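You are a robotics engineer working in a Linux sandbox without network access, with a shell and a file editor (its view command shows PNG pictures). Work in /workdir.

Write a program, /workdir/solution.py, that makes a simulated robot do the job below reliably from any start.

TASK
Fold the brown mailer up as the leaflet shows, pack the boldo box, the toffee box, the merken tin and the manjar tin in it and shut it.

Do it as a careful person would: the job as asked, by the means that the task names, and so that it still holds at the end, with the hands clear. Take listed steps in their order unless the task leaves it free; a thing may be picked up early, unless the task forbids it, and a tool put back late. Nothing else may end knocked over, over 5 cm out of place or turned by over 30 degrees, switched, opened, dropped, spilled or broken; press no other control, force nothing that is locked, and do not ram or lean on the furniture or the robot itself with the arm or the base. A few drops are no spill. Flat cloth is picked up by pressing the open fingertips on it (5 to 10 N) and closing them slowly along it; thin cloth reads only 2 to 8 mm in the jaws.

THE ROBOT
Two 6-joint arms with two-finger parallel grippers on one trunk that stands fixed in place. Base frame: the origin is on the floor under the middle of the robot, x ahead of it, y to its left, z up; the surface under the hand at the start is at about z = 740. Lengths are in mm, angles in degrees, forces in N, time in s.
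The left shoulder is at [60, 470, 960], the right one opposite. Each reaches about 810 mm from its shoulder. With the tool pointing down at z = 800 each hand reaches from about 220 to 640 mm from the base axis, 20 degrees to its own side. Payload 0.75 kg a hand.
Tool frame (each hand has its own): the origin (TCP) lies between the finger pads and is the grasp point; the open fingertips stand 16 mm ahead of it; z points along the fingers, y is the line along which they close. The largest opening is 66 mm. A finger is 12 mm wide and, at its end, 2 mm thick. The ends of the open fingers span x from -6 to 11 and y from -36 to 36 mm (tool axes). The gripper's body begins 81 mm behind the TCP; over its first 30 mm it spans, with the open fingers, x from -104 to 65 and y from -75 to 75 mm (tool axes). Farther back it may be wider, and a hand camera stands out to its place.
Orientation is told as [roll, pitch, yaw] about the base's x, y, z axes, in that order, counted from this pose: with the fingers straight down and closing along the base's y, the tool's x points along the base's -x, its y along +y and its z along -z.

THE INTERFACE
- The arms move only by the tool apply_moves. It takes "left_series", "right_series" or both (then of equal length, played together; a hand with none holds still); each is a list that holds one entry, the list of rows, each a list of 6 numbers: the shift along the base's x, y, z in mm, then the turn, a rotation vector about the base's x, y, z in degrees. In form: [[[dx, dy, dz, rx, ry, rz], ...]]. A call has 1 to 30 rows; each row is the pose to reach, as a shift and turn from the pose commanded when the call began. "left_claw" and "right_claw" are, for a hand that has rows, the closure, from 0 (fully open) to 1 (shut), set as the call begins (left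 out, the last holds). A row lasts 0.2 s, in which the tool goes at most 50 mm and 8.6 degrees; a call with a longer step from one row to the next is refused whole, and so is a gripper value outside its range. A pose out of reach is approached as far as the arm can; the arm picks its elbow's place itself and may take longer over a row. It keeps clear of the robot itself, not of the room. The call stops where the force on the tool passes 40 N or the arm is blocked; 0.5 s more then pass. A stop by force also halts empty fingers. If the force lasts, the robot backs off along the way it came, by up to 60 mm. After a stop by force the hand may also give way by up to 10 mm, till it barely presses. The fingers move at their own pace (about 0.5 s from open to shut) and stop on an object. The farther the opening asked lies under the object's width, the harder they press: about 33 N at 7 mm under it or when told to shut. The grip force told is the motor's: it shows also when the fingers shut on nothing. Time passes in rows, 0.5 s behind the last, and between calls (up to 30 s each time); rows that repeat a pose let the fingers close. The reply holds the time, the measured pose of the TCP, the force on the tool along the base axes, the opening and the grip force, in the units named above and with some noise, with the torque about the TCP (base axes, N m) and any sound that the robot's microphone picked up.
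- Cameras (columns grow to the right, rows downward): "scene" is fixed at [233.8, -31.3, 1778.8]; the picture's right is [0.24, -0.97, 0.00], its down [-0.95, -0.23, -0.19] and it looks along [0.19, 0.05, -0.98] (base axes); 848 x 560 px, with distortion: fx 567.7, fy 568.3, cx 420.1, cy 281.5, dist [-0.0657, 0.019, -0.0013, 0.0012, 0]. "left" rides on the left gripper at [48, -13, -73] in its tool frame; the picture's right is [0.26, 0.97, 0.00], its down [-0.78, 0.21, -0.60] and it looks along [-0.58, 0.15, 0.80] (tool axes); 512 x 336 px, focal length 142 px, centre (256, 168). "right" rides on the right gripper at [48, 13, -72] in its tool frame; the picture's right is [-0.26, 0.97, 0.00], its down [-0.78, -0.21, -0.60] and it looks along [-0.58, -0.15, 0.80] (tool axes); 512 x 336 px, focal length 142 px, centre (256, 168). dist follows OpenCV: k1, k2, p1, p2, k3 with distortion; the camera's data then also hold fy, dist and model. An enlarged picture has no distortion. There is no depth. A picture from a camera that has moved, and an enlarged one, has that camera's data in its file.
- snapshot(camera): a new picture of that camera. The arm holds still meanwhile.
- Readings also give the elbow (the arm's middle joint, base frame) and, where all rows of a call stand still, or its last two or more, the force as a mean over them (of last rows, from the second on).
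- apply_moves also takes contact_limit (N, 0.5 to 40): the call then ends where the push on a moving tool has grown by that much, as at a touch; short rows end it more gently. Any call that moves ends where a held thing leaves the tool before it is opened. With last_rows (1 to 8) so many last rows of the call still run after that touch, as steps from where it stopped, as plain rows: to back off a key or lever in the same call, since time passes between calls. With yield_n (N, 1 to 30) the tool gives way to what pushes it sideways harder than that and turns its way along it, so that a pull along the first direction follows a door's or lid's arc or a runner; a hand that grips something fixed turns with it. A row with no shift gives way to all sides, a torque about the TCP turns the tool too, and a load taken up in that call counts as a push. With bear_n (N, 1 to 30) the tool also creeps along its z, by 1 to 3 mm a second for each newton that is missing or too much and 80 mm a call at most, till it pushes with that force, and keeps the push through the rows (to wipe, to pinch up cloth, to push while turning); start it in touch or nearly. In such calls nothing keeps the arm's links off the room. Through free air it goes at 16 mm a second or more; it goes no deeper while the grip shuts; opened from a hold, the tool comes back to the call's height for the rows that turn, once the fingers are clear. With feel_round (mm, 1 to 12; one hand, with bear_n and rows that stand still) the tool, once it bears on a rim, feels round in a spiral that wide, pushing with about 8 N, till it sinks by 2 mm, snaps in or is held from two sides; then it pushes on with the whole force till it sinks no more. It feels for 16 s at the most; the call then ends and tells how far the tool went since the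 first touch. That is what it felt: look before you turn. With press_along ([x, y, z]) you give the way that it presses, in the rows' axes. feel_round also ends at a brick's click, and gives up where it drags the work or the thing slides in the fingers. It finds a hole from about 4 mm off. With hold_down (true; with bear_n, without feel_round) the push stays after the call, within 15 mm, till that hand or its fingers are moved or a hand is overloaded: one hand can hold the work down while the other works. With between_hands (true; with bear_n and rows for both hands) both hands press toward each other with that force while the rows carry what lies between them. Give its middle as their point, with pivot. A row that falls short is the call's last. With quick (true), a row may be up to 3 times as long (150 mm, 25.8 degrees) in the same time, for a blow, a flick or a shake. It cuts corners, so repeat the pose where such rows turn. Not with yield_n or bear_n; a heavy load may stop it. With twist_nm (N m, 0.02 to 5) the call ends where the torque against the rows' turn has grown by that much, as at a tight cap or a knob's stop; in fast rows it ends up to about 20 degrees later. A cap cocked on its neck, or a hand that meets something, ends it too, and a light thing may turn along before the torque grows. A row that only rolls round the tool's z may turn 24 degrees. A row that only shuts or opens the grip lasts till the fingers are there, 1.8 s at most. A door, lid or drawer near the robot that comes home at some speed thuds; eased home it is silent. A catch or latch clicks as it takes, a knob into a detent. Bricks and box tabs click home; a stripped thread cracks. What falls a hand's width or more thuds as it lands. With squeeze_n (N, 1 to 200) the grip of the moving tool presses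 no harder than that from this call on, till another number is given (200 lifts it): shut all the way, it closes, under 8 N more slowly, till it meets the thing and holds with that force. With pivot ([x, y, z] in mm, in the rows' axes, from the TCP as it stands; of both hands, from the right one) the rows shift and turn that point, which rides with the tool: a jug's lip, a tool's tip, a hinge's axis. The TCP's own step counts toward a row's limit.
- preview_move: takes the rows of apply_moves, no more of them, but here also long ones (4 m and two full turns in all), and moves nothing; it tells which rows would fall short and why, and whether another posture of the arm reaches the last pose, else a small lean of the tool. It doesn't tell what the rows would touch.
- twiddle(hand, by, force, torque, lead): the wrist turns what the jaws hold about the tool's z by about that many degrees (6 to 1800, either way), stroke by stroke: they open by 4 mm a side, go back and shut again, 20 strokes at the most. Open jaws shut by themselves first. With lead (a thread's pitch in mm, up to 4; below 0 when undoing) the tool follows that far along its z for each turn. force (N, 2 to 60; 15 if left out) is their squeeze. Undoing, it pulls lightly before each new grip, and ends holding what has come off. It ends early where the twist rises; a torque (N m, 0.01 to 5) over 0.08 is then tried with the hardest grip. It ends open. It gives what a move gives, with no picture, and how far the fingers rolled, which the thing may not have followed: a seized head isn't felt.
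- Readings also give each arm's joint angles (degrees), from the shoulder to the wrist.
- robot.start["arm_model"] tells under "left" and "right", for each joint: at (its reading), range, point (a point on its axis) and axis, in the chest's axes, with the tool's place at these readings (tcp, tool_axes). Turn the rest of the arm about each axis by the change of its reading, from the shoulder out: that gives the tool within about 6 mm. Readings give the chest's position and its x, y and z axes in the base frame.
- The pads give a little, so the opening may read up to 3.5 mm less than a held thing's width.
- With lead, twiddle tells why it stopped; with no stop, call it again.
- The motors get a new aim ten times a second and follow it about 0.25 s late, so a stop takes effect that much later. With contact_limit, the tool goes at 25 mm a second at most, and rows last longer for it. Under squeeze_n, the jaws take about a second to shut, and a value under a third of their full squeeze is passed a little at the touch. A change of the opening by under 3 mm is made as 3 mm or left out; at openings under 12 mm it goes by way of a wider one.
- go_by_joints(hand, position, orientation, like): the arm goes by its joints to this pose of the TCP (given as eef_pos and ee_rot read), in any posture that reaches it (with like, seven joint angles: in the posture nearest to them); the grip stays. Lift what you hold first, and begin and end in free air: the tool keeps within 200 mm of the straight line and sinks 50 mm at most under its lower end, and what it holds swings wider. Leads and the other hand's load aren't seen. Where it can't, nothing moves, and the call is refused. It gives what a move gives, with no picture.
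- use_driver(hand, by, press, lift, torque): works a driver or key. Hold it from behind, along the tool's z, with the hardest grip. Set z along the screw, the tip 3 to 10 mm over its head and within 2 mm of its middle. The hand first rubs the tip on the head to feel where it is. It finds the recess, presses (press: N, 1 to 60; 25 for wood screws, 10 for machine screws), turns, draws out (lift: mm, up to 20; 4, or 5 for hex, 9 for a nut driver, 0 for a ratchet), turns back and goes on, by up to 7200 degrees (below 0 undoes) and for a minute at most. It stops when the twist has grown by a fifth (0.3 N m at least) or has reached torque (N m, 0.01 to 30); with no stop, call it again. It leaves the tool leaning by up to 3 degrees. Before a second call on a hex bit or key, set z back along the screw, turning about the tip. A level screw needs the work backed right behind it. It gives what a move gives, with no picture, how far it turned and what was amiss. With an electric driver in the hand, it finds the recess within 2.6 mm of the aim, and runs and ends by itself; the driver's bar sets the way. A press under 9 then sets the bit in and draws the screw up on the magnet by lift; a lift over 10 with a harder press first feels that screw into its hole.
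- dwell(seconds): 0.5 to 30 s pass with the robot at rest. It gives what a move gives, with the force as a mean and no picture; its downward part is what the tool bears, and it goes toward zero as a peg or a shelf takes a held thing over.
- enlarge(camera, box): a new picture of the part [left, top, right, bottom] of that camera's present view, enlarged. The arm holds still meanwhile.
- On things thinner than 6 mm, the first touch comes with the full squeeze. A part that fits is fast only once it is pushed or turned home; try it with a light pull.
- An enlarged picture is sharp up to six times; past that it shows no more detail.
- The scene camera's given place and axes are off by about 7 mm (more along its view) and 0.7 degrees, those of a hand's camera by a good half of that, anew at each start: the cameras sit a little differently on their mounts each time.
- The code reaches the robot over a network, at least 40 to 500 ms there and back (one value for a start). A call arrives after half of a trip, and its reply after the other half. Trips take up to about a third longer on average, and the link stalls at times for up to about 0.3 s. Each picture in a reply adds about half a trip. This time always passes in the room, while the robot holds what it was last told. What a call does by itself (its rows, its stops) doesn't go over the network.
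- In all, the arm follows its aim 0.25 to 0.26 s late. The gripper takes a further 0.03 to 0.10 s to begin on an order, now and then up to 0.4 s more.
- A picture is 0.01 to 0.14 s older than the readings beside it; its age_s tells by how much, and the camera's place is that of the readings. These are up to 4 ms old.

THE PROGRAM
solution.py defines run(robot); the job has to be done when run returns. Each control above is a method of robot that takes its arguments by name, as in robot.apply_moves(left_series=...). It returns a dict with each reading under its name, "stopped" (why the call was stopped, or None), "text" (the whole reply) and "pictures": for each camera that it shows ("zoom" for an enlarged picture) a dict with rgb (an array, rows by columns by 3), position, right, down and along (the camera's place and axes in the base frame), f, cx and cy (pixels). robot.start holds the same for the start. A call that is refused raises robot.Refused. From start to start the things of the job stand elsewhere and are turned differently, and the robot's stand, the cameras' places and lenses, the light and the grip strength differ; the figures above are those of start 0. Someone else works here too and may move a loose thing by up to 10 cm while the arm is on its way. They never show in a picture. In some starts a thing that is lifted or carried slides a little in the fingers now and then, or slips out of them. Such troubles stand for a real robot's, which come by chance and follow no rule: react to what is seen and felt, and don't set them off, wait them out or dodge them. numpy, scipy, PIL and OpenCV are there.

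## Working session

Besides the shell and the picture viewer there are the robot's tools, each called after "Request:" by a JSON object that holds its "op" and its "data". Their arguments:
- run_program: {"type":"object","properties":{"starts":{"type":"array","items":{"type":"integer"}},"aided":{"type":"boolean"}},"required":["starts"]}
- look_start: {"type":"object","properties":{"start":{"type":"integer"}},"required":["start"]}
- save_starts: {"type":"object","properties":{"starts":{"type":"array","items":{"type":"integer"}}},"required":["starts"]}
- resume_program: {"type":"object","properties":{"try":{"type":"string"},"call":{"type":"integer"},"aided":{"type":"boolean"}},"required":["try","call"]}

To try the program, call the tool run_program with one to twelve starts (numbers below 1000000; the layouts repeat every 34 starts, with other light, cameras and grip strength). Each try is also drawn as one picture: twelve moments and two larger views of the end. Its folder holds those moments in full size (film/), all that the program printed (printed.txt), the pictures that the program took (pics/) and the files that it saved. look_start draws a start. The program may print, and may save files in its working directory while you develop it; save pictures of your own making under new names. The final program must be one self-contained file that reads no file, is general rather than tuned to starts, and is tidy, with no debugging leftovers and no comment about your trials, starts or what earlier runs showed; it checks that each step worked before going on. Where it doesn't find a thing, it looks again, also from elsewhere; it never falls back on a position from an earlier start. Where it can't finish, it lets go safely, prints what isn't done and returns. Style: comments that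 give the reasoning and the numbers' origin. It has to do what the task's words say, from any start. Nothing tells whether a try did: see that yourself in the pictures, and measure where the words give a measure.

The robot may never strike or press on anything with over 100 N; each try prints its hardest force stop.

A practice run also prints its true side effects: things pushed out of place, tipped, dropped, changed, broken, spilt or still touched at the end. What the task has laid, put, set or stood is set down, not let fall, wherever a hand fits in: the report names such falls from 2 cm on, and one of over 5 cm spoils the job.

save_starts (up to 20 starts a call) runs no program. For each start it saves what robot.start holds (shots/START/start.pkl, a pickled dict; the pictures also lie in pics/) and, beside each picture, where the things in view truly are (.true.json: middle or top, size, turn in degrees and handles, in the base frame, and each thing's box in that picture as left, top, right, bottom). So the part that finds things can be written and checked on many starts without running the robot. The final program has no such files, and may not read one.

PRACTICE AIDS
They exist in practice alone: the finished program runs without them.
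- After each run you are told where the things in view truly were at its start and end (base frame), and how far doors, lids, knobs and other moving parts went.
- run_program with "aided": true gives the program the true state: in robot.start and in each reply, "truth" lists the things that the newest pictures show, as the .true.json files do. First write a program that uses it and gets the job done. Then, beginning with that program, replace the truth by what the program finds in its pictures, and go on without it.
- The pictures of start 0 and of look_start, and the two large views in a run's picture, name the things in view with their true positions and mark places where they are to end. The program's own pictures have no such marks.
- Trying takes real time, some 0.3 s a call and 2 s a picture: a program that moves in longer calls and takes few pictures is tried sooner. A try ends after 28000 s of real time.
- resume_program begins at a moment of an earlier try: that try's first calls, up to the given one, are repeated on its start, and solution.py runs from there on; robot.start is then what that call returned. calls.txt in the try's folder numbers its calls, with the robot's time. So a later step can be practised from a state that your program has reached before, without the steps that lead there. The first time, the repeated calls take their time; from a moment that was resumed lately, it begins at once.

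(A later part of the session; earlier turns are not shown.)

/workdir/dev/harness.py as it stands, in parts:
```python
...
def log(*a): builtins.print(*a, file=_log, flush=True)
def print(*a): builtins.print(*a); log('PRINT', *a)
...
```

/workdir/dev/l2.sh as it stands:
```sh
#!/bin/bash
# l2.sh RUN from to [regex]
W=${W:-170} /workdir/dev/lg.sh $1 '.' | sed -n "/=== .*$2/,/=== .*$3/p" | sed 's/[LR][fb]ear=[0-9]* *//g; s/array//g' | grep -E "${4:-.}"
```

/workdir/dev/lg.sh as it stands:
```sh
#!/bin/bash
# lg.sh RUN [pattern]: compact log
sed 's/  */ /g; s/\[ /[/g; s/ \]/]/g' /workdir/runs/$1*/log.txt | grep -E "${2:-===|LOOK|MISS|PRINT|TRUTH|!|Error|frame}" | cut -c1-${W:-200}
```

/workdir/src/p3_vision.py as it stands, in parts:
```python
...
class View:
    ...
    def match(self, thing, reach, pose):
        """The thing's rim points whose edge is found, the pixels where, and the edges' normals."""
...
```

Request:
{"op": "run_program", "data": {"starts": [23,14,8,22,25,33], "aided": true}}

```text
start 23: the program ran to its end; ended at 735 s after 413 calls; force stops 0; side effects: none; picture: runs/092_start23/film.png
truly, at the start (base frame, mm): brown mailer middle [358.0, -11.0, 741.0], turned -96.0 degrees; boldo box middle [606.0, 305.0, 755.0], turned 84.0 degrees; brown mailer inside top [362.0, -12.0, 743.0], turned -96.0 degrees; toffee box middle [384.0, 352.0, 751.0], turned 166.0 degrees; merken tin middle [440.0, -312.0, 755.0], turned -35.0 degrees; manjar tin middle [524.0, -247.0, 755.0], turned -176.0 degrees; brown mailer left inner wall middle [379.0, 186.0, 741.0], turned to 0.0 degrees (shut 90.0, open 0.0); brown mailer right outer wall middle [343.0, -143.0, 741.0], turned to -0.0 degrees (shut 90.0, open 0.0); brown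 mailer left wall top middle [376.0, 154.0, 741.0], turned to 0.0 degrees (shut 90.0, open 0.0); brown mailer right wall top middle [340.0, -176.0, 741.0], turned to 0.0 degrees (shut 90.0, open 0.0); brown mailer right front ear middle [260.0, -126.0, 741.0], turned to -0.0 degrees (shut 90.0, open 0.0); brown mailer left outer wall middle [372.0, 121.0, 741.0], turned to -0.0 degrees (shut 90.0, open 0.0); brown mailer right inner wall middle [336.0, -208.0, 741.0], turned to 0.0 degrees (shut 90.0, open 0.0); brown mailer right back ear middle [428.0, -145.0, 741.0], turned to 0.0 degrees (shut 90.0, open 0.0); brown mailer left front ear middle [287.0, 122.0, 741.0], turned to -0.0 degrees (shut 90.0, open 0.0); brown mailer left back ear middle [455.0, 104.0, 741.0], turned to 0.0 degrees (shut 90.0, open 0.0)
truly, at the end (base frame, mm): brown mailer middle [398.0, 12.0, 741.0], turned -91.0 degrees; boldo box middle [533.0, 462.0, 755.0], turned 83.0 degrees; brown mailer inside top [402.0, 12.0, 743.0], turned -91.0 degrees; toffee box middle [470.0, 376.0, 751.0], turned 166.0 degrees; merken tin middle [574.0, -450.0, 755.0], turned -34.0 degrees; manjar tin middle [482.0, -392.0, 755.0], turned -176.0 degrees; brown mailer left wall top middle [401.0, 178.0, 742.0], turned to 0.8 degrees (shut 90.0, open 0.0); brown mailer left inner wall middle [402.0, 210.0, 743.0], turned to 0.9 degrees (shut 90.0, open 0.0); brown mailer right inner wall middle [393.0, -186.0, 743.0], turned to 1.1 degrees (shut 90.0, open 0.0); brown mailer left outer wall middle [401.0, 145.0, 742.0], turned to 0.5 degrees (shut 90.0, open 0.0); brown mailer right wall top middle [394.0, -154.0, 742.0], turned to 1.0 degrees (shut 90.0, open 0.0); brown mailer left front ear middle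 [316.0, 139.0, 742.0], turned to 0.2 degrees (shut 90.0, open 0.0); brown mailer right outer wall middle [395.0, -121.0, 742.0], turned to 0.3 degrees (shut 90.0, open 0.0); brown mailer right front ear middle [310.0, -111.0, 742.0], turned to 0.1 degrees (shut 90.0, open 0.0); brown mailer left back ear middle [485.0, 135.0, 742.0], turned to 0.3 degrees (shut 90.0, open 0.0); brown mailer right back ear middle [480.0, -115.0, 742.0], turned to 0.0 degrees (shut 90.0, open 0.0)
truly, parts that move: brown mailer left inner wall turns from 90 (shut) to 0 (open) degrees: 0 at the start, 0 to 8 on the way, 0.9 at the end; brown mailer right outer wall turns from 90 (shut) to 0 (open) degrees: -0 at the start, -0 to 5.9 on the way, 0.3 at the end; brown mailer left wall top turns from 90 (shut) to 0 (open) degrees: 0 at the start, -0.4 to 8.1 on the way, 0.8 at the end; brown mailer right wall top turns from 90 (shut) to 0 (open) degrees: 0 at the start, -0.3 to 5.4 on the way, 1 at the end; brown mailer right front ear turns from 90 (shut) to 0 (open) degrees: -0 at the start, -0 to 0.2 on the way, 0.1 at the end; brown mailer left outer wall turns from 90 (shut) to 0 (open) degrees: -0 at the start, -0 to 5.9 on the way, 0.5 at the end; brown mailer right inner wall turns from 90 (shut) to 0 (open) degrees: 0 at the start, 0 to 5.2 on the way, 1.1 at the end; brown mailer right back ear turns from 90 (shut) to 0 (open) degrees: 0 at the start, 0 to 0 on the way, 0 at the end
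The mailer is folded, packed and shut.

start 14: the program ran to its end; ended at 686 s after 445 calls; force stops 0; side effects: none; picture: runs/092_start14/film.png
truly, at the start (base frame, mm): brown mailer middle [333.0, 17.0, 741.0], turned -104.0 degrees; boldo box middle [327.0, 416.0, 755.0], turned 42.0 degrees; brown mailer inside top [337.0, 16.0, 743.0], turned -104.0 degrees; toffee box middle [390.0, 308.0, 751.0], turned 103.0 degrees; merken tin middle [424.0, -280.0, 755.0], turned 101.0 degrees; manjar tin middle [530.0, -280.0, 755.0], turned 155.0 degrees; brown mailer left front ear middle [282.0, 159.0, 741.0], turned to -0.0 degrees (shut 90.0, open 0.0); brown mailer left outer wall middle [366.0, 146.0, 741.0], turned to -0.0 degrees (shut 90.0, open 0.0); brown mailer left wall top middle [374.0, 178.0, 741.0], turned to 0.0 degrees (shut 90.0, open 0.0); brown mailer left inner wall middle [382.0, 209.0, 741.0], turned to 0.0 degrees (shut 90.0, open 0.0); brown mailer right outer wall middle [300.0, -111.0, 741.0], turned to -0.0 degrees (shut 90.0, open 0.0); brown mailer right front ear middle [220.0, -82.0, 741.0], turned to -0.0 degrees (shut 90.0, open 0.0); brown mailer front wall middle [250.0, 39.0, 741.0], turned to 0.0 degrees (shut 90.0, open 0.0); brown mailer right wall top middle [292.0, -143.0, 741.0], turned to 0.0 degrees (shut 90.0, open 0.0); brown mailer left back ear middle [446.0, 117.0, 741.0], turned to 0.0 degrees (shut 90.0, open 0.0); brown mailer right inner wall middle [284.0, -174.0, 741.0], turned to 0.0 degrees (shut 90.0, open 0.0)
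truly, at the end (base frame, mm): brown mailer middle [400.0, 0.0, 742.0], turned -92.0 degrees; boldo box middle [536.0, 457.0, 755.0], turned 44.0 degrees; brown mailer inside top [404.0, 0.0, 743.0], turned -92.0 degrees; toffee box middle [475.0, 370.0, 751.0], turned 103.0 degrees; merken tin middle [573.0, -458.0, 755.0], turned 100.0 degrees; manjar tin middle [479.0, -398.0, 755.0], turned 155.0 degrees; brown mailer right inner wall middle [393.0, -198.0, 744.0], turned to 1.1 degrees (shut 90.0, open 0.0); brown mailer right wall top middle [394.0, -165.0, 742.0], turned to 1.0 degrees (shut 90.0, open 0.0); brown mailer left inner wall middle [407.0, 198.0, 743.0], turned to 1.0 degrees (shut 90.0, open 0.0); brown mailer left wall top middle [406.0, 166.0, 742.0], turned to 0.9 degrees (shut 90.0, open 0.0); brown mailer right outer wall middle [396.0, -133.0, 742.0], turned to 0.7 degrees (shut 90.0, open 0.0); brown mailer left outer wall middle [405.0, 133.0, 742.0], turned to 0.3 degrees (shut 90.0, open 0.0); brown mailer left front ear middle [320.0, 128.0, 742.0], turned to 0.2 degrees (shut 90.0, open 0.0); brown mailer right front ear middle [311.0, -122.0, 742.0], turned to 0.0 degrees (shut 90.0, open 0.0); brown mailer right back ear middle [481.0, -127.0, 742.0], turned to 0.0 degrees (shut 90.0, open 0.0); brown mailer left back ear middle [489.0, 122.0, 742.0], turned to 0.0 degrees (shut 90.0, open 0.0)
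truly, parts that move: brown mailer left front ear turns from 90 (shut) to 0 (open) degrees: -0 at the start, -0 to 0.2 on the way, 0.2 at the end; brown mailer left outer wall turns from 90 (shut) to 0 (open) degrees: -0 at the start, -0 to 5.9 on the way, 0.3 at the end; brown mailer left wall top turns from 90 (shut) to 0 (open) degrees: 0 at the start, -0.6 to 8.6 on the way, 0.9 at the end; brown mailer left inner wall turns from 90 (shut) to 0 (open) degrees: 0 at the start, 0 to 8.5 on the way, 1 at the end; brown mailer right outer wall turns from 90 (shut) to 0 (open) degrees: -0 at the start, -0 to 5.1 on the way, 0.7 at the end; brown mailer right front ear turns from 90 (shut) to 0 (open) degrees: -0 at the start, -0 to -0 on the way, 0 at the end; brown mailer front wall turns from 90 (shut) to 0 (open) degrees: 0 at the start, 0 to 0.2 on the way, 0.2 at the end; brown mailer right wall top turns from 90 (shut) to 0 (open) degrees: 0 at the start, -0.4 to 8.8 on the way, 1 at the end
The mailer is folded, packed and shut.

start 8: the program ran to its end; ended at 615 s after 418 calls; force stops 0; side effects: none; picture: runs/092_start8/film.png
truly, at the start (base frame, mm): brown mailer middle [260.0, 106.0, 741.0], turned -109.0 degrees; boldo box middle [420.0, 282.0, 755.0], turned -74.0 degrees; brown mailer inside top [264.0, 104.0, 743.0], turned -109.0 degrees; toffee box middle [504.0, 256.0, 751.0], turned 103.0 degrees; merken tin middle [377.0, -177.0, 755.0], turned 17.0 degrees; manjar tin middle [544.0, -110.0, 755.0], turned -55.0 degrees; brown mailer right lid wing middle [384.0, -58.0, 741.0], turned to 0.0 degrees (shut 90.0, open 0.0); brown mailer right back ear middle [299.0, -40.0, 741.0], turned to 0.0 degrees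 (shut 90.0, open 0.0); brown mailer lid middle [421.0, 49.0, 741.0], turned to -0.0 degrees (shut 90.0, open 0.0); brown mailer back wall middle [342.0, 77.0, 741.0], turned to -0.0 degrees (shut 90.0, open 0.0); brown mailer right outer wall middle [216.0, -20.0, 741.0], turned to -0.0 degrees (shut 90.0, open 0.0); brown mailer right wall top middle [206.0, -51.0, 741.0], turned to 0.0 degrees (shut 90.0, open 0.0); brown mailer right inner wall middle [195.0, -81.0, 741.0], turned to 0.0 degrees (shut 90.0, open 0.0); brown mailer tuck flap middle [498.0, 23.0, 741.0], turned to -0.0 degrees (shut 90.0, open 0.0); brown mailer left inner wall middle [326.0, 293.0, 741.0], turned to 0.0 degrees (shut 90.0, open 0.0); brown mailer left back ear middle [382.0, 196.0, 741.0], turned to 0.0 degrees (shut 90.0, open 0.0)
truly, at the end (base frame, mm): brown mailer middle [381.0, 2.0, 742.0], turned -89.0 degrees; boldo box middle [569.0, 452.0, 755.0], turned -70.0 degrees; brown mailer inside top [385.0, 3.0, 743.0], turned -89.0 degrees; toffee box middle [476.0, 395.0, 751.0], turned 104.0 degrees; merken tin middle [538.0, -462.0, 755.0], turned 17.0 degrees; manjar tin middle [476.0, -371.0, 755.0], turned -55.0 degrees; brown mailer right inner wall middle [386.0, -196.0, 744.0], turned to 1.1 degrees (shut 90.0, open 0.0); brown mailer right wall top middle [386.0, -163.0, 742.0], turned to 1.1 degrees (shut 90.0, open 0.0); brown mailer left inner wall middle [376.0, 201.0, 743.0], turned to 0.9 degrees (shut 90.0, open 0.0); brown mailer left wall top middle [377.0, 168.0, 742.0], turned to 0.8 degrees (shut 90.0, open 0.0); brown mailer left outer wall middle [378.0, 135.0, 742.0], turned to 0.5 degrees (shut 90.0, open 0.0); brown mailer right outer wall middle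 [385.0, -130.0, 742.0], turned to 0.7 degrees (shut 90.0, open 0.0); brown mailer right front ear middle [300.0, -124.0, 742.0], turned to 0.0 degrees (shut 90.0, open 0.0); brown mailer left front ear middle [294.0, 125.0, 742.0], turned to 0.1 degrees (shut 90.0, open 0.0); brown mailer left back ear middle [463.0, 129.0, 742.0], turned to 0.1 degrees (shut 90.0, open 0.0); brown mailer right back ear middle [469.0, -120.0, 742.0], turned to 0.2 degrees (shut 90.0, open 0.0)
truly, parts that move: brown mailer right lid wing turns from 90 (shut) to 0 (open) degrees: 0 at the start, 0 to 0.2 on the way, 0.2 at the end; brown mailer right back ear turns from 90 (shut) to 0 (open) degrees: 0 at the start, -0.1 to 0.2 on the way, 0.2 at the end; brown mailer lid turns from 90 (shut) to 0 (open) degrees: -0 at the start, -0 to 0.1 on the way, 0 at the end; brown mailer back wall turns from 90 (shut) to 0 (open) degrees: -0 at the start, -0.1 to -0 on the way, 0 at the end; brown mailer right outer wall turns from 90 (shut) to 0 (open) degrees: -0 at the start, -0.1 to 5.7 on the way, 0.7 at the end; brown mailer right wall top turns from 90 (shut) to 0 (open) degrees: 0 at the start, -0.3 to 8.8 on the way, 1.1 at the end; brown mailer right inner wall turns from 90 (shut) to 0 (open) degrees: 0 at the start, 0 to 8.9 on the way, 1.1 at the end; brown mailer tuck flap turns from 90 (shut) to 0 (open) degrees: -0 at the start, -0 to -0 on the way, 0 at the end
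The mailer is folded, packed and shut.

start 22: the program ran to its end; ended at 756 s after 431 calls; force stops 0; side effects: none; picture: runs/092_start22/film.png
truly, at the start (base frame, mm): brown mailer middle [362.0, 36.0, 741.0], turned -72.0 degrees; boldo box middle [689.0, 359.0, 755.0], turned -14.0 degrees; brown mailer inside top [366.0, 37.0, 743.0], turned -72.0 degrees; toffee box middle [518.0, 340.0, 751.0], turned 32.0 degrees; merken tin middle [613.0, -116.0, 755.0], turned 81.0 degrees; manjar tin middle [405.0, -237.0, 755.0], turned -35.0 degrees; brown mailer left back ear middle [405.0, 181.0, 741.0], turned to 0.0 degrees (shut 90.0, open 0.0); brown mailer left wall top middle [312.0, 194.0, 741.0], turned to 0.0 degrees (shut 90.0, open 0.0); brown mailer left outer wall middle [322.0, 163.0, 741.0], turned to -0.0 degrees (shut 90.0, open 0.0); brown mailer left inner wall middle [302.0, 225.0, 741.0], turned to 0.0 degrees (shut 90.0, open 0.0); brown mailer front wall middle [281.0, 10.0, 741.0], turned to 0.0 degrees (shut 90.0, open 0.0); brown mailer left lid wing middle [491.0, 197.0, 741.0], turned to 0.0 degrees (shut 90.0, open 0.0); brown mailer right front ear middle [320.0, -108.0, 741.0], turned to -0.0 degrees (shut 90.0, open 0.0); brown mailer left front ear middle [244.0, 129.0, 741.0], turned to -0.0 degrees (shut 90.0, open 0.0); brown mailer back wall middle [444.0, 63.0, 741.0], turned to -0.0 degrees (shut 90.0, open 0.0); brown mailer right outer wall middle [403.0, -90.0, 741.0], turned to -0.0 degrees (shut 90.0, open 0.0)
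truly, at the end (base frame, mm): brown mailer middle [397.0, -1.0, 742.0], turned -92.0 degrees; boldo box middle [541.0, 456.0, 755.0], turned -14.0 degrees; brown mailer inside top [401.0, -1.0, 743.0], turned -92.0 degrees; toffee box middle [478.0, 366.0, 751.0], turned 32.0 degrees; merken tin middle [532.0, -454.0, 755.0], turned 82.0 degrees; manjar tin middle [477.0, -371.0, 755.0], turned -35.0 degrees; brown mailer right inner wall middle [391.0, -199.0, 744.0], turned to 1.2 degrees (shut 90.0, open 0.0); brown mailer right wall top middle [392.0, -167.0, 742.0], turned to 1.1 degrees (shut 90.0, open 0.0); brown mailer left inner wall middle [403.0, 197.0, 743.0], turned to 1.0 degrees (shut 90.0, open 0.0); brown mailer left wall top middle [402.0, 165.0, 742.0], turned to 1.0 degrees (shut 90.0, open 0.0); brown mailer right outer wall middle [393.0, -134.0, 742.0], turned to 0.4 degrees (shut 90.0, open 0.0); brown mailer left outer wall middle [401.0, 132.0, 742.0], turned to 0.3 degrees (shut 90.0, open 0.0); brown mailer left front ear middle [316.0, 126.0, 742.0], turned to 0.0 degrees (shut 90.0, open 0.0); brown mailer right front ear middle [308.0, -123.0, 742.0], turned to 0.2 degrees (shut 90.0, open 0.0); brown mailer right back ear middle [478.0, -129.0, 742.0], turned to 0.0 degrees (shut 90.0, open 0.0); brown mailer left back ear middle [485.0, 121.0, 742.0], turned to 0.0 degrees (shut 90.0, open 0.0)
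truly, parts that move: brown mailer left back ear turns from 90 (shut) to 0 (open) degrees: 0 at the start, 0 to 0 on the way, 0 at the end; brown mailer left wall top turns from 90 (shut) to 0 (open) degrees: 0 at the start, -0.3 to 9 on the way, 1 at the end; brown mailer left outer wall turns from 90 (shut) to 0 (open) degrees: -0 at the start, -0 to 5.6 on the way, 0.3 at the end; brown mailer left inner wall turns from 90 (shut) to 0 (open) degrees: 0 at the start, 0 to 8.9 on the way, 1 at the end; brown mailer front wall turns from 90 (shut) to 0 (open) degrees: 0 at the start, 0 to 0.3 on the way, 0.2 at the end; brown mailer left lid wing turns from 90 (shut) to 0 (open) degrees: 0 at the start, 0 to 0 on the way, 0 at the end; brown mailer right front ear turns from 90 (shut) to 0 (open) degrees: -0 at the start, -0 to 0.2 on the way, 0.2 at the end; brown mailer left front ear turns from 90 (shut) to 0 (open) degrees: -0 at the start, -0 to -0 on the way, 0 at the end
The mailer is folded, packed and shut.

start 25: the program ran to its end; ended at 628 s after 405 calls; force stops 0; side effects: none; picture: runs/092_start25/film.png
truly, at the start (base frame, mm): brown mailer middle [284.0, -40.0, 741.0], turned -96.0 degrees; boldo box middle [346.0, 418.0, 755.0], turned -79.0 degrees; brown mailer inside top [288.0, -40.0, 743.0], turned -96.0 degrees; toffee box middle [502.0, 173.0, 751.0], turned -97.0 degrees; merken tin middle [400.0, -322.0, 755.0], turned 79.0 degrees; manjar tin middle [491.0, -224.0, 755.0], turned -26.0 degrees; brown mailer right lid wing middle [443.0, -170.0, 741.0], turned to 0.0 degrees (shut 90.0, open 0.0); brown mailer right back ear middle [355.0, -173.0, 741.0], turned to 0.0 degrees (shut 90.0, open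 0.0); brown mailer right wall top middle [267.0, -205.0, 741.0], turned to 0.0 degrees (shut 90.0, open 0.0); brown mailer right inner wall middle [264.0, -237.0, 741.0], turned to 0.0 degrees (shut 90.0, open 0.0); brown mailer right outer wall middle [270.0, -172.0, 741.0], turned to -0.0 degrees (shut 90.0, open 0.0); brown mailer lid middle [453.0, -57.0, 741.0], turned to -0.0 degrees (shut 90.0, open 0.0); brown mailer back wall middle [369.0, -49.0, 741.0], turned to -0.0 degrees (shut 90.0, open 0.0); brown mailer tuck flap middle [534.0, -65.0, 741.0], turned to -0.0 degrees (shut 90.0, open 0.0); brown mailer left inner wall middle [304.0, 157.0, 741.0], turned to 0.0 degrees (shut 90.0, open 0.0); brown mailer left wall top middle [300.0, 125.0, 741.0], turned to 0.0 degrees (shut 90.0, open 0.0)
truly, at the end (base frame, mm): brown mailer middle [382.0, 6.0, 741.0], turned -90.0 degrees; boldo box middle [531.0, 462.0, 755.0], turned -80.0 degrees; brown mailer inside top [386.0, 6.0, 743.0], turned -90.0 degrees; toffee box middle [467.0, 368.0, 751.0], turned -98.0 degrees; merken tin middle [575.0, -455.0, 755.0], turned 79.0 degrees; manjar tin middle [481.0, -393.0, 755.0], turned -26.0 degrees; brown mailer right inner wall middle [382.0, -192.0, 744.0], turned to 1.1 degrees (shut 90.0, open 0.0); brown mailer left inner wall middle [381.0, 204.0, 743.0], turned to 0.9 degrees (shut 90.0, open 0.0); brown mailer left wall top middle [381.0, 171.0, 742.0], turned to 0.8 degrees (shut 90.0, open 0.0); brown mailer right wall top middle [382.0, -160.0, 742.0], turned to 1.0 degrees (shut 90.0, open 0.0); brown mailer left outer wall middle [382.0, 139.0, 742.0], turned to 0.6 degrees (shut 90.0, open 0.0); brown mailer right outer wall middle [382.0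, -127.0, 742.0], turned to 0.5 degrees (shut 90.0, open 0.0); brown mailer left front ear middle [297.0, 130.0, 742.0], turned to 0.0 degrees (shut 90.0, open 0.0); brown mailer right front ear middle [298.0, -119.0, 742.0], turned to 0.1 degrees (shut 90.0, open 0.0); brown mailer left back ear middle [466.0, 131.0, 742.0], turned to 0.3 degrees (shut 90.0, open 0.0); brown mailer right back ear middle [467.0, -119.0, 742.0], turned to 0.2 degrees (shut 90.0, open 0.0)
truly, parts that move: brown mailer right lid wing turns from 90 (shut) to 0 (open) degrees: 0 at the start, 0 to 0 on the way, 0 at the end; brown mailer right back ear turns from 90 (shut) to 0 (open) degrees: 0 at the start, 0 to 0.2 on the way, 0.2 at the end; brown mailer right wall top turns from 90 (shut) to 0 (open) degrees: 0 at the start, -0.5 to 9 on the way, 1 at the end; brown mailer right inner wall turns from 90 (shut) to 0 (open) degrees: 0 at the start, -0.2 to 9.1 on the way, 1.1 at the end; brown mailer right outer wall turns from 90 (shut) to 0 (open) degrees: -0 at the start, -0 to 4.9 on the way, 0.5 at the end; brown mailer lid turns from 90 (shut) to 0 (open) degrees: -0 at the start, -0 to -0 on the way, -0 at the end; brown mailer back wall turns from 90 (shut) to 0 (open) degrees: -0 at the start, -0 to -0 on the way, 0 at the end; brown mailer tuck flap turns from 90 (shut) to 0 (open) degrees: -0 at the start, -0 to -0 on the way, -0 at the end
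The mailer is folded, packed and shut.

start 33: the program ran to its end; ended at 602 s after 384 calls; force stops 0; side effects: none; picture: runs/092_start33/film.png
truly, at the start (base frame, mm): brown mailer middle [335.0, 77.0, 741.0], turned -79.0 degrees; boldo box middle [306.0, 412.0, 755.0], turned 46.0 degrees; brown mailer inside top [339.0, 78.0, 743.0], turned -79.0 degrees; toffee box middle [574.0, 447.0, 751.0], turned 106.0 degrees; merken tin middle [528.0, -107.0, 755.0], turned -43.0 degrees; manjar tin middle [512.0, -264.0, 755.0], turned -6.0 degrees; brown mailer right outer wall middle [361.0, -54.0, 741.0], turned to -0.0 degrees (shut 90.0, open 0.0); brown mailer right wall top middle [368.0, -86.0, 741.0], turned to 0.0 degrees (shut 90.0, open 0.0); brown mailer right inner wall middle [374.0, -117.0, 741.0], turned to 0.0 degrees (shut 90.0, open 0.0); brown mailer right front ear middle [277.0, -62.0, 741.0], turned to -0.0 degrees (shut 90.0, open 0.0); brown mailer right back ear middle [443.0, -29.0, 741.0], turned to 0.0 degrees (shut 90.0, open 0.0); brown mailer front wall middle [251.0, 60.0, 741.0], turned to 0.0 degrees (shut 90.0, open 0.0); brown mailer back wall middle [420.0, 94.0, 741.0], turned to -0.0 degrees (shut 90.0, open 0.0); brown mailer right lid wing middle [526.0, -1.0, 741.0], turned to 0.0 degrees (shut 90.0, open 0.0); brown mailer left inner wall middle [296.0, 271.0, 741.0], turned to 0.0 degrees (shut 90.0, open 0.0); brown mailer left wall top middle [303.0, 239.0, 741.0], turned to 0.0 degrees (shut 90.0, open 0.0)
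truly, at the end (base frame, mm): brown mailer middle [399.0, -8.0, 742.0], turned -91.0 degrees; boldo box middle [481.0, 363.0, 755.0], turned 46.0 degrees; brown mailer inside top [403.0, -8.0, 743.0], turned -91.0 degrees; toffee box middle [574.0, 447.0, 751.0], turned 106.0 degrees; merken tin middle [530.0, -464.0, 755.0], turned -43.0 degrees; manjar tin middle [475.0, -372.0, 755.0], turned -6.0 degrees; brown mailer right inner wall middle [396.0, -206.0, 744.0], turned to 1.2 degrees (shut 90.0, open 0.0); brown mailer right wall top middle [397.0, -173.0, 742.0], turned to 1.1 degrees (shut 90.0, open 0.0); brown mailer left inner wall middle [401.0, 191.0, 744.0], turned to 1.1 degrees (shut 90.0, open 0.0); brown mailer right outer wall middle [397.0, -140.0, 742.0], turned to 0.6 degrees (shut 90.0, open 0.0); brown mailer left wall top middle [401.0, 158.0, 742.0], turned to 1.0 degrees (shut 90.0, open 0.0); brown mailer left outer wall middle [400.0, 125.0, 742.0], turned to 0.5 degrees (shut 90.0, open 0.0); brown mailer right front ear middle [312.0, -131.0, 742.0], turned to 0.0 degrees (shut 90.0, open 0.0); brown mailer left front ear middle [316.0, 118.0, 742.0], turned to 0.0 degrees (shut 90.0, open 0.0); brown mailer right back ear middle [482.0, -133.0, 742.0], turned to 0.0 degrees (shut 90.0, open 0.0); brown mailer left back ear middle [485.0, 116.0, 742.0], turned to 0.0 degrees (shut 90.0, open 0.0)
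truly, parts that move: brown mailer right outer wall turns from 90 (shut) to 0 (open) degrees: -0 at the start, -0 to 5.3 on the way, 0.6 at the end; brown mailer right wall top turns from 90 (shut) to 0 (open) degrees: 0 at the start, -0.4 to 7.2 on the way, 1.1 at the end; brown mailer right inner wall turns from 90 (shut) to 0 (open) degrees: 0 at the start, 0 to 7 on the way, 1.2 at the end; brown mailer right front ear turns from 90 (shut) to 0 (open) degrees: -0 at the start, -0 to -0 on the way, 0 at the end; brown mailer right back ear turns from 90 (shut) to 0 (open) degrees: 0 at the start, 0 to 0 on the way, 0 at the end; brown mailer front wall turns from 90 (shut) to 0 (open) degrees: 0 at the start, 0 to 0.2 on the way, 0.2 at the end; brown mailer back wall turns from 90 (shut) to 0 (open) degrees: -0 at the start, -0 to -0 on the way, -0 at the end; brown mailer right lid wing turns from 90 (shut) to 0 (open) degrees: 0 at the start, 0 to 0 on the way, 0 at the end
The mailer is folded, packed and shut.
```

```bash
cd /workdir; python3 - <<'E'
import glob,re
R={}
for n in (23,14,8,22,25,33):
    for l in open(f'runs/092_start{n}/log.txt'):
        if l.startswith('TRIAL'):
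            m=re.match(r"TRIAL (\w) (.*?) \[ *(\S+) +(\S+) *\] (\S+) \[(.*?)\]",l)
            if not m: print(l); continue
            a=[x for x in m[6].split(', ')]; s=sum(int(x) for x in a if x.strip("'")!='?') if not all('?' in x for x in a) else '?'
            R.setdefault((m[2],m[1]),[]).append(f"{float(m[3]):+.1f},{float(m[4]):+.1f},{float(m[5]):+.1f}:{s:>2}")
for k in sorted(R,key=lambda k:list(R).index((k[0],'l'))): print(f'{k[0]:18}',k[1],' | '.join(R[k]))
E
grep -h "PRINT\|USING" -B1 runs/092*/log.txt | cut -c1-200 | head -30;  grep -h "calibrated" runs/092*/log.txt | cut -c1-120
```

```text
TRIAL (6, 0, 8, 1) the left hand cannot reach [375. 196. 803.]

TRIAL (2, 0, 8, 1) the left hand cannot reach [375. 196. 801.]

TRIAL (6, 0, 8, 1) the right hand cannot reach [ 368. -198.  803.]

TRIAL (2, 0, 8, 1) the right hand cannot reach [ 368. -197.  801.]

TRIAL (6, 0, 8, 1) the left hand cannot reach [374. 197. 803.]

TRIAL (2, 0, 8, 1) the left hand cannot reach [374. 196. 801.]

TRIAL (6, 0, 8, 1) the right hand cannot reach [ 366. -197.  803.]

TRIAL (2, 0, 8, 1) the right hand cannot reach [ 366. -197.  801.]

TRIAL (6, 0, 8, 1) the left hand cannot reach [364. 199. 803.]

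TRIAL (2, 0, 8, 1) the left hand cannot reach [364. 199. 801.]

TRIAL (6, 0, 8, 1) the right hand cannot reach [ 364. -192.  803.]

TRIAL (2, 0, 8, 1) the right hand cannot reach [ 364. -191.  801.]

TRIAL (6, 0, 8, 1) the left hand cannot reach [373. 196. 803.]

TRIAL (2, 0, 8, 1) the left hand cannot reach [373. 196. 801.]

TRIAL (6, 0, 8, 1) the right hand cannot reach [ 368. -198.  803.]

TRIAL (2, 0, 8, 1) the right hand cannot reach [ 368. -198.  801.]

TRIAL (6, 0, 8, 1) the left hand cannot reach [367. 198. 803.]

TRIAL (2, 0, 8, 1) the left hand cannot reach [367. 198. 801.]

TRIAL (6, 0, 8, 1) the right hand cannot reach [ 366. -193.  803.]

TRIAL (2, 0, 8, 1) the right hand cannot reach [ 366. -193.  801.]

TRIAL (2, 0, 8, 1) the left hand cannot reach [373. 195. 801.]

TRIAL (12, 0, 8, 1) the right hand cannot reach [ 371. -200.  807.]

TRIAL (6, 0, 8, 1) the right hand cannot reach [ 371. -200.  803.]

TRIAL (12, 0, 13, 1) the right hand cannot reach [ 371. -200.  807.]

TRIAL (12, 0, 5, 1) the right hand cannot reach [ 371. -200.  807.]

TRIAL (2, 0, 8, 1) the right hand cannot reach [ 371. -199.  801.]

12 -4 8 flip -15   l +0.3,+0.6,-11.2: 1 | -0.2,-0.9,-0.1:13 | +2.5,-0.5,+2.6:12 | +1.6,-0.1,+1.0:14 | -17.1,+6.0,-14.5: 0 | -1.7,+1.8,-1.3:10
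12 -4 8 flip -15   r -1.3,+1.9,-1.1:10 | +1.4,+1.0,+1.6:11 | +1.2,+1.5,+1.4:13 | -1.0,-0.3,-0.8:14 | -17.0,+6.3,-13.0: 0 | +1.0,-0.7,+1.2:12
12 0 8 flip -15    l -0.7,+0.6,-0.2:11 | -1.3,+2.0,-2.0:16 | +2.0,-1.1,+1.6:14 | +0.6,-1.0,+0.6:14 | +2.0,-0.5,+1.9:14 | -0.6,-0.1,-0.7:14
12 0 8 flip -15    r -3.2,+1.9,-2.4:10 | +0.8,+0.0,+1.3:13 | +0.6,+1.1,+1.0:12 | +0.4,-0.9,+0.2:15 | +1.1,+0.6,+1.9:10
20 0 8 flip -15    l -2.5,+0.9,-2.0:12 | -2.1,+0.9,-2.4:16 | +1.4,-0.8,+1.4:14 | -0.5,-0.1,-0.9:15 | +1.2,+0.5,+1.7:12 | -2.4,+0.9,-2.3:13
20 0 8 flip -15    r -4.3,+2.5,-3.9:12 | -0.5,+0.7,-0.8:14 | +0.4,+1.2,+1.2:10 | -0.5,+0.3,-0.7:14 | -0.6,+1.6,-0.4:11 | -0.4,-0.6,-0.1:13
12 0 13 flip -15   l -2.9,+0.8,-3.4:18 | -3.2,+0.8,-4.0:18 | +0.7,-0.7,+0.1:16 | -1.7,-0.6,-2.9:19 | -0.6,-0.1,-1.1:17 | -3.2,+1.1,-3.8:17
12 0 13 flip -15   r -5.8,+2.4,-5.6:12 | -0.7,+0.3,-2.2:18 | -1.1,+1.4,-1.8:18 | -1.2,-0.1,-2.9:18 | -1.5,+0.8,-2.5:18
12 0 5 flip -15    l -2.6,+0.6,-2.9:14 | -3.5,-0.2,-3.6:14 | +0.0,-0.6,+0.1:13 | -1.8,-0.8,-1.9:14 | -1.0,-0.1,-0.5:12 | -3.3,+0.3,-3.3:14
12 0 5 flip -15    r -6.3,+2.6,-5.7:11 | -1.3,+0.7,-0.7:12 | -1.1,+1.4,-0.9:14 | -2.1,-1.3,-2.2:14 | -1.5,+1.6,-1.4:12
12 -4 8 flip 0     l -5.9,+1.1,-6.7:17 | -4.0,-0.6,-4.0:14 | -3.0,+0.3,-3.0:14 | -4.9,+0.3,-5.3:15 | -3.9,+1.3,-3.1:12 | -6.6,+1.0,-6.2:12
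12 -4 8 flip 0     r -9.5,+3.2,-9.2:13 | -4.5,+2.1,-4.1:12 | -4.6,+1.7,-4.1:12 | -5.3,+0.2,-5.2:14 | -4.7,+2.3,-4.4:13 | -3.6,+0.2,-3.7:14
8 0 7 norm -15     l -2.7,-0.0,-2.6:13 | -3.1,+3.5,-2.7:12 | +0.2,-0.5,-0.2:15 | -1.6,-1.3,-1.8:14 | -0.9,-0.3,-0.7:15 | -3.8,+0.3,-3.2:11
8 0 7 norm -15     r -6.4,+1.4,-6.4:14 | -1.4,+0.6,-1.0:12 | -0.8,+0.7,-0.6:12 | -1.8,-0.9,-2.0:13 | -2.1,+0.9,-1.7:13 | +0.0,-0.7,+0.4:11
15 0 8 norm -15    l -3.3,+0.3,-2.9:12 | -3.4,-1.1,-3.1:12 | -0.3,-0.6,-0.9:17 | -2.5,-0.3,-2.6:14 | -1.2,+1.2,-0.7:12 | -4.2,+1.1,-3.7:12
15 0 8 norm -15    r -7.0,+2.6,-6.2:11 | -2.1,+1.2,-1.7:13 | -1.8,+1.1,-1.5:14 | -2.5,-0.3,-2.2:12 | -2.4,+1.5,-2.3:12 | -0.6,-0.9,-1.2:15
3 0 8 norm -15     l -3.2,+0.6,-3.1:13 | -3.5,-1.9,-3.7:14 | +0.3,-0.9,+0.4:14 | -2.1,-0.5,-1.8:13 | -0.9,-0.5,-0.1:11 | -3.9,-0.6,-3.2:12
3 0 8 norm -15     r -6.8,+2.7,-6.3:12 | -1.3,+0.2,-1.8:14 | -0.7,+0.4,-0.5:13 | -2.0,-1.3,-1.6:13 | -2.4,+1.5,-2.1:13 | -0.5,-1.3,-1.3:16
6 0 8 flip -15     l -1.5,+0.2,-2.0:15
[74] GOOD manjar tin hand (array([ 531.3, -277.6,  755. ]), 169, (0, 1, 2)) miss 1.2 true [ 531.1 -281.9  755. ] 155 tilt 0 
      USING TRUTH
--
=== end: call 445, t 0, real 558
PRINT The mailer is folded, packed and shut.
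--
=== end: call 431, t 0, real 573
PRINT The mailer is folded, packed and shut.
--
[85] GOOD merken tin hand (array([ 436.5, -314.5,  755. ]), 142, (0, 1, 2)) miss 1.3 true [ 437.3 -319.9  755. ] -36 tilt 0 
      USING TRUTH
--
=== end: call 413, t 0, real 575
PRINT The mailer is folded, packed and shut.
--
[60] GOOD boldo box hand (array([358.1, 416.4, 755. ]), 100, (0, 1, 2)) miss 0.7 true [352.8 416.4 755. ] -80 tilt 0 
      USING TRUTH
--
=== end: call 405, t 0, real 523
PRINT The mailer is folded, packed and shut.
--
=== end: call 384, t 0, real 487
PRINT The mailer is folded, packed and shut.
--
=== end: call 418, t 0, real 516
PRINT The mailer is folded, packed and shut.
   calibrated left [0.6 0.4 0.7 0.9 0.4] foot [-0.5 -9.8 -5.7 -0.4 -0.3  0.2]
   calibrated right [0.4 0.3 0.3 0.5 0.3] foot [-2.7 -6.8 -3.   0.4 -0.  -0.2]
   calibrated left [1.  0.4 1.  1.1 1.5 1.3 0.7 1.9 1.  1. ] foot [-2.6 -0.9 -2.5 -0.5 -0.1  0.3]
   calibrated right [1.  0.7 0.4 0.7 1.  0.9 1.5 1.3 1.5 0.6] foot [-4.5  3.2  0.7 -0.1  0.6 -0.2]
   calibrated left [0.3 0.4 0.4 1.  0.4] foot [-19.8 -16.2  -2.8  -0.3  -0.2   0.2]
   calibrated right [0.8 0.3 0.8 0.5] foot [-11.1 -14.2  -6.1   0.3  -0.   -0.1]
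   calibrated left [0.9 0.7 0.4 0.8 0.8 0.2 1.2 0.8 0.5 0.7] foot [-3.8 -5.9 -1.6 -0.1  0.3  0.3]
   calibrated right [0.6 0.7 1.  1.4 0.5 1.7 0.5 1.5 0.8 0.6] foot [ 3.  -2.2 -1.6  0.3  0.3 -0.1]
   calibrated left [0.4 1.  0.8 0.8 0.3] foot [ 2.5  6.9 -3.9  0.2 -0.5 -0.3]
   calibrated right [0.4 0.5 0.7 1.  0.3] foot [-25.1  10.3   0.6   0.3  -0.1  -0.4]
   calibrated left [0.8 0.7 0.4 1.9 1.5 0.5 0.5 0.7 0.7 2.3] foot [11.9 -6.2 -1.  -0.2 -0.3 -0.3]
   calibrated right [0.9 0.4 0.9 1.5 1.4 0.7 1.4 1.2 0.5 1.2] foot [-19.2   0.7   1.7   0.1   0.4  -0.4]
   calibrated left [0.4 0.5 0.3 0.5 0.5] foot [ 2.7 -8.6  1.3  0.2 -0.3 -0.1]
   calibrated right [0.5 0.4 0.4 1.1 0.3] foot [ -9.8 -10.7  -1.1   0.5  -0.2  -0.3]
   calibrated left [1.  0.9 0.7 0.7 0.7 0.8 0.8 0.8 0.4 0.4] foot [-1.4  1.6 -1.1 -0.3 -0.1  0.1]
   calibrated right [1.1 0.3 0.4 1.1 0.5 0.7 1.2 1.1 0.5] foot [-10.3   3.7   1.    0.1   0.2  -0.3]
   calibrated left [0.3 0.4 0.4 0.6 0.4] foot [-19.8 -13.2  -1.8   0.1  -0.4  -0.1]
   calibrated right [0.6 0.4 0.7 0.4] foot [ -3.5 -13.9  -5.4   0.5   0.1  -0.2]
   calibrated left [1.1 0.8 0.7 0.9 0.5 0.2 1.4 0.9 0.7 0.6] foot [-7.4 -4.9 -2.1  0.  -0.1 -0.1]
   calibrated right [0.9 0.8 0.4 0.8 0.6 0.5 0.7 0.7 0.5 1. ] foot [ 8.8 -0.  -1.9  0.4  0.6 -0.3]
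   calibrated left [0.6 0.8 0.4 0.6 0.3] foot [ 5.7  6.5 -3.  -0.  -0.1 -0.1]
   calibrated right [0.3 0.4 0.2 0.6 0.4] foot [18.   9.5  0.9  0.5  0.2 -0.1]
   calibrated left [1.7 0.2 0.7 1.7 1.9 0.3 0.7 0.6 1.  0.6] foot [-8.9  1.8 -1.6  0.  -0.2 -0.2]
   calibrated right [1.4 0.5 0.3 0.8 0.7 0.3 0.7 1.1 0.8] foot [ 1.5  7.3  0.4  0.1  0.5 -0.1]
```

```bash
cd /workdir; for n in 25 23; do W=120 dev/l2.sh 092_start$n 'trials' 'end' 'trial|TRIAL|pin|LOOK' | head -22; done; W=120 dev/l2.sh 092_start25 'trials' 'end' 'trial.* r |TRIAL r' | head -14
```

```text
=== trials: call 199, t 0, real 228
[215] LOOK true tilt 0 [384.1 3.2] 0.0 
[215] LOOK seen [382.2 3.5] 0.0 (share 0.99, 0.8 s)
[218] pin:1169 r [-23.7 -40.4 15.6] e [-1.7 -2.4 0.6] F [-7 -8 3] w0 
[219] pin:1170 r [-21.8 -38.3 5.3] e [0.2 -0.3 -0.1] F [1 1 16] w0 
[222] trial:1810 l [-16. 196.9 36.7] e [-1. 1.6 -0.1] F [3 -2 5] w66 
[223] trial:1811 l [-16. 196. 15.9] e [-1. 0.7 -1.] F [1 0 4] w66 
[224] trial:1812 l [-13.8 194. 8.4] e [1.2 1.8 1.5] F [-10 13 19] w66 
[225] trial:1813 l [-19.5 175.1 12.9] e [-4.5 -17.1 6.] F [-2 1 -4] w66 
[226] trial:1815 l [-19.5 176.2 24.3] e [-4.5 -14.5 2.3] F [1 0 -7] w66 
[228] trial:1817 l [-12.5 203.8 50.] e [2.5 -1.4 -0.8] F [-2 2 -7] w66 
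TRIAL l 12 -4 8 flip -15 [-17.1 6.] -14.5 [0, 0, 0] [0, 0, 0]
[231] trial:1810 l [-15.6 196.4 33.9] e [-0.6 1.2 -2.9] F [1 -2 5] w66 
[232] trial:1811 l [-15.3 195.6 17.5] e [-0.3 0.4 0.6] F [0 0 5] w66 
[233] trial:1812 l [-15.4 194.8 6.5] e [-0.4 2.5 -0.4] F [-3 9 8] w66 
[234] trial:1813 l [-14.6 194.3 6.4] e [0.4 2. -0.5] F [-3 10 -7] w66 
[235] trial:1815 l [-14.4 192.6 22.4] e [0.6 1.9 0.5] F [0 8 -8] w66 
[237] trial:1817 l [-13.2 204.6 52.6] e [1.8 -0.6 1.8] F [0 0 -7] w66 
TRIAL l 12 0 8 flip -15 [2. -0.5] 1.9 [0, 7, 7] [0, 1, 1]
TRIAL (6, 0, 8, 1) the left hand cannot reach [367. 198. 803.]
[240] trial:1810 l [-17.8 196.5 40.5] e [-2.8 -0. -0.8] F [-1 0 4] w66 
[241] trial:1811 l [-14.3 197.5 22.3] e [0.7 1.1 1.] F [-7 4 4] w66 
=== trials: call 206, t 0, real 260
[223] LOOK true tilt 0 [390.7 1.2] -0.4 
[223] LOOK seen [389. 1.3] -0.4 tuck=2 (share 0.99, 0.7 s)
[226] pin:1169 r [-22. -40. 14.2] e [0. -2. -0.8] F [-8 -9 4] w0 
[227] pin:1170 r [-21.9 -37.7 6.1] e [0.1 0.3 0.7] F [-2 -2 15] w0 
[230] trial:1810 l [-16.2 195.7 35.8] e [-1.2 0.5 -1.1] F [-1 1 4] w66 
[231] trial:1811 l [-15.2 195.1 18.5] e [-0.2 -0.1 1.7] F [2 -1 4] w66 
[232] trial:1812 l [-14.1 195.6 6.3] e [0.9 3.3 -0.6] F [-11 14 14] w66 
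[233] trial:1813 l [-13.5 192.5 7.5] e [1.5 0.3 0.6] F [-5 11 -4] w66 
[234] trial:1815 l [-21.5 179.5 22.9] e [-6.6 -11.2 0.9] F [-2 0 -7] w66 
[236] trial:1817 l [-14.4 206.3 51.2] e [0.6 1.1 0.4] F [-1 0 -8] w66 
TRIAL l 12 -4 8 flip -15 [0.3 0.6] -11.2 [0, 0, 1] [0, 0, 1]
[239] trial:1810 l [-14.7 196.3 36.1] e [0.3 1.1 -0.7] F [3 -1 4] w66 
[240] trial:1811 l [-16.2 194.4 18.3] e [-1.2 -0.8 1.4] F [3 -1 4] w66 
[241] trial:1812 l [-15.6 195.5 6.] e [-0.6 3.3 -0.9] F [-10 14 17] w66 
[242] trial:1813 l [-15.7 191.5 7.5] e [-0.7 -0.7 0.6] F [-6 10 -4] w66 
[243] trial:1815 l [-15.9 190.5 19.9] e [-0.9 -0.2 -2.1] F [0 7 -9] w66 
[245] trial:1817 l [-15.9 206.2 48.7] e [-0.9 1. -2.1] F [0 2 -8] w66 
TRIAL l 12 0 8 flip -15 [-0.7 0.6] -0.2 [3, 4, 4] [1, 1, 1]
TRIAL (6, 0, 8, 1) the left hand cannot reach [375. 196. 803.]
[248] trial:1810 l [-17.6 197.5 43.2] e [-2.6 1. 1.9] F [2 -1 4] w66 
[249] trial:1811 l [-14. 195.9 21.] e [1. -0.6 -0.2] F [-7 4 5] w66 
[317] trial:1810 r [-14.4 -196.1 33.9] e [0.5 -0.9 -3.] F [2 1 4] w66 
[318] trial:1811 r [-16. -196.3 17.1] e [-1. -1.1 0.3] F [3 1 5] w66 
[319] trial:1812 r [-14.5 -194.2 9.4] e [0.5 -2. 2.5] F [-10 -14 11] w66 
[320] trial:1813 r [-21.7 -175.3 13.1] e [-6.5 17. 6.3] F [-2 0 -6] w66 
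[321] trial:1815 r [-21.6 -177.7 25.8] e [-6.4 13.1 3.8] F [0 -1 -8] w66 
[323] trial:1817 r [-15.2 -204.9 52.9] e [-0.2 0.3 2.1] F [-2 -1 -8] w66 
TRIAL r 12 -4 8 flip -15 [-17. 6.3] -13.0 [0, 0, 0] [0, 0, 0]
[326] trial:1810 r [-15.5 -196.6 36.6] e [-0.5 -1.4 -0.3] F [1 2 5] w66 
[327] trial:1811 r [-15.6 -195.3 16.5] e [-0.6 -0.1 -0.4] F [3 2 4] w66 
[328] trial:1812 r [-13.9 -196.2 7.] e [1. -4. 0.1] F [-12 -17 21] w66 
[329] trial:1813 r [-12.8 -193.3 7.5] e [2.2 -1.2 0.6] F [4 -4 -6] w66 
[330] trial:1815 r [-13.6 -192.6 21.4] e [1.4 -1.9 -0.5] F [3 -6 -8] w66 
[332] trial:1817 r [-13.7 -205.2 49.7] e [1.3 0. -1.1] F [0 0 -8] w66 
TRIAL r 12 0 8 flip -15 [1.1 0.6] 1.9 [2, 4, 4] [1, 1, 1]
```

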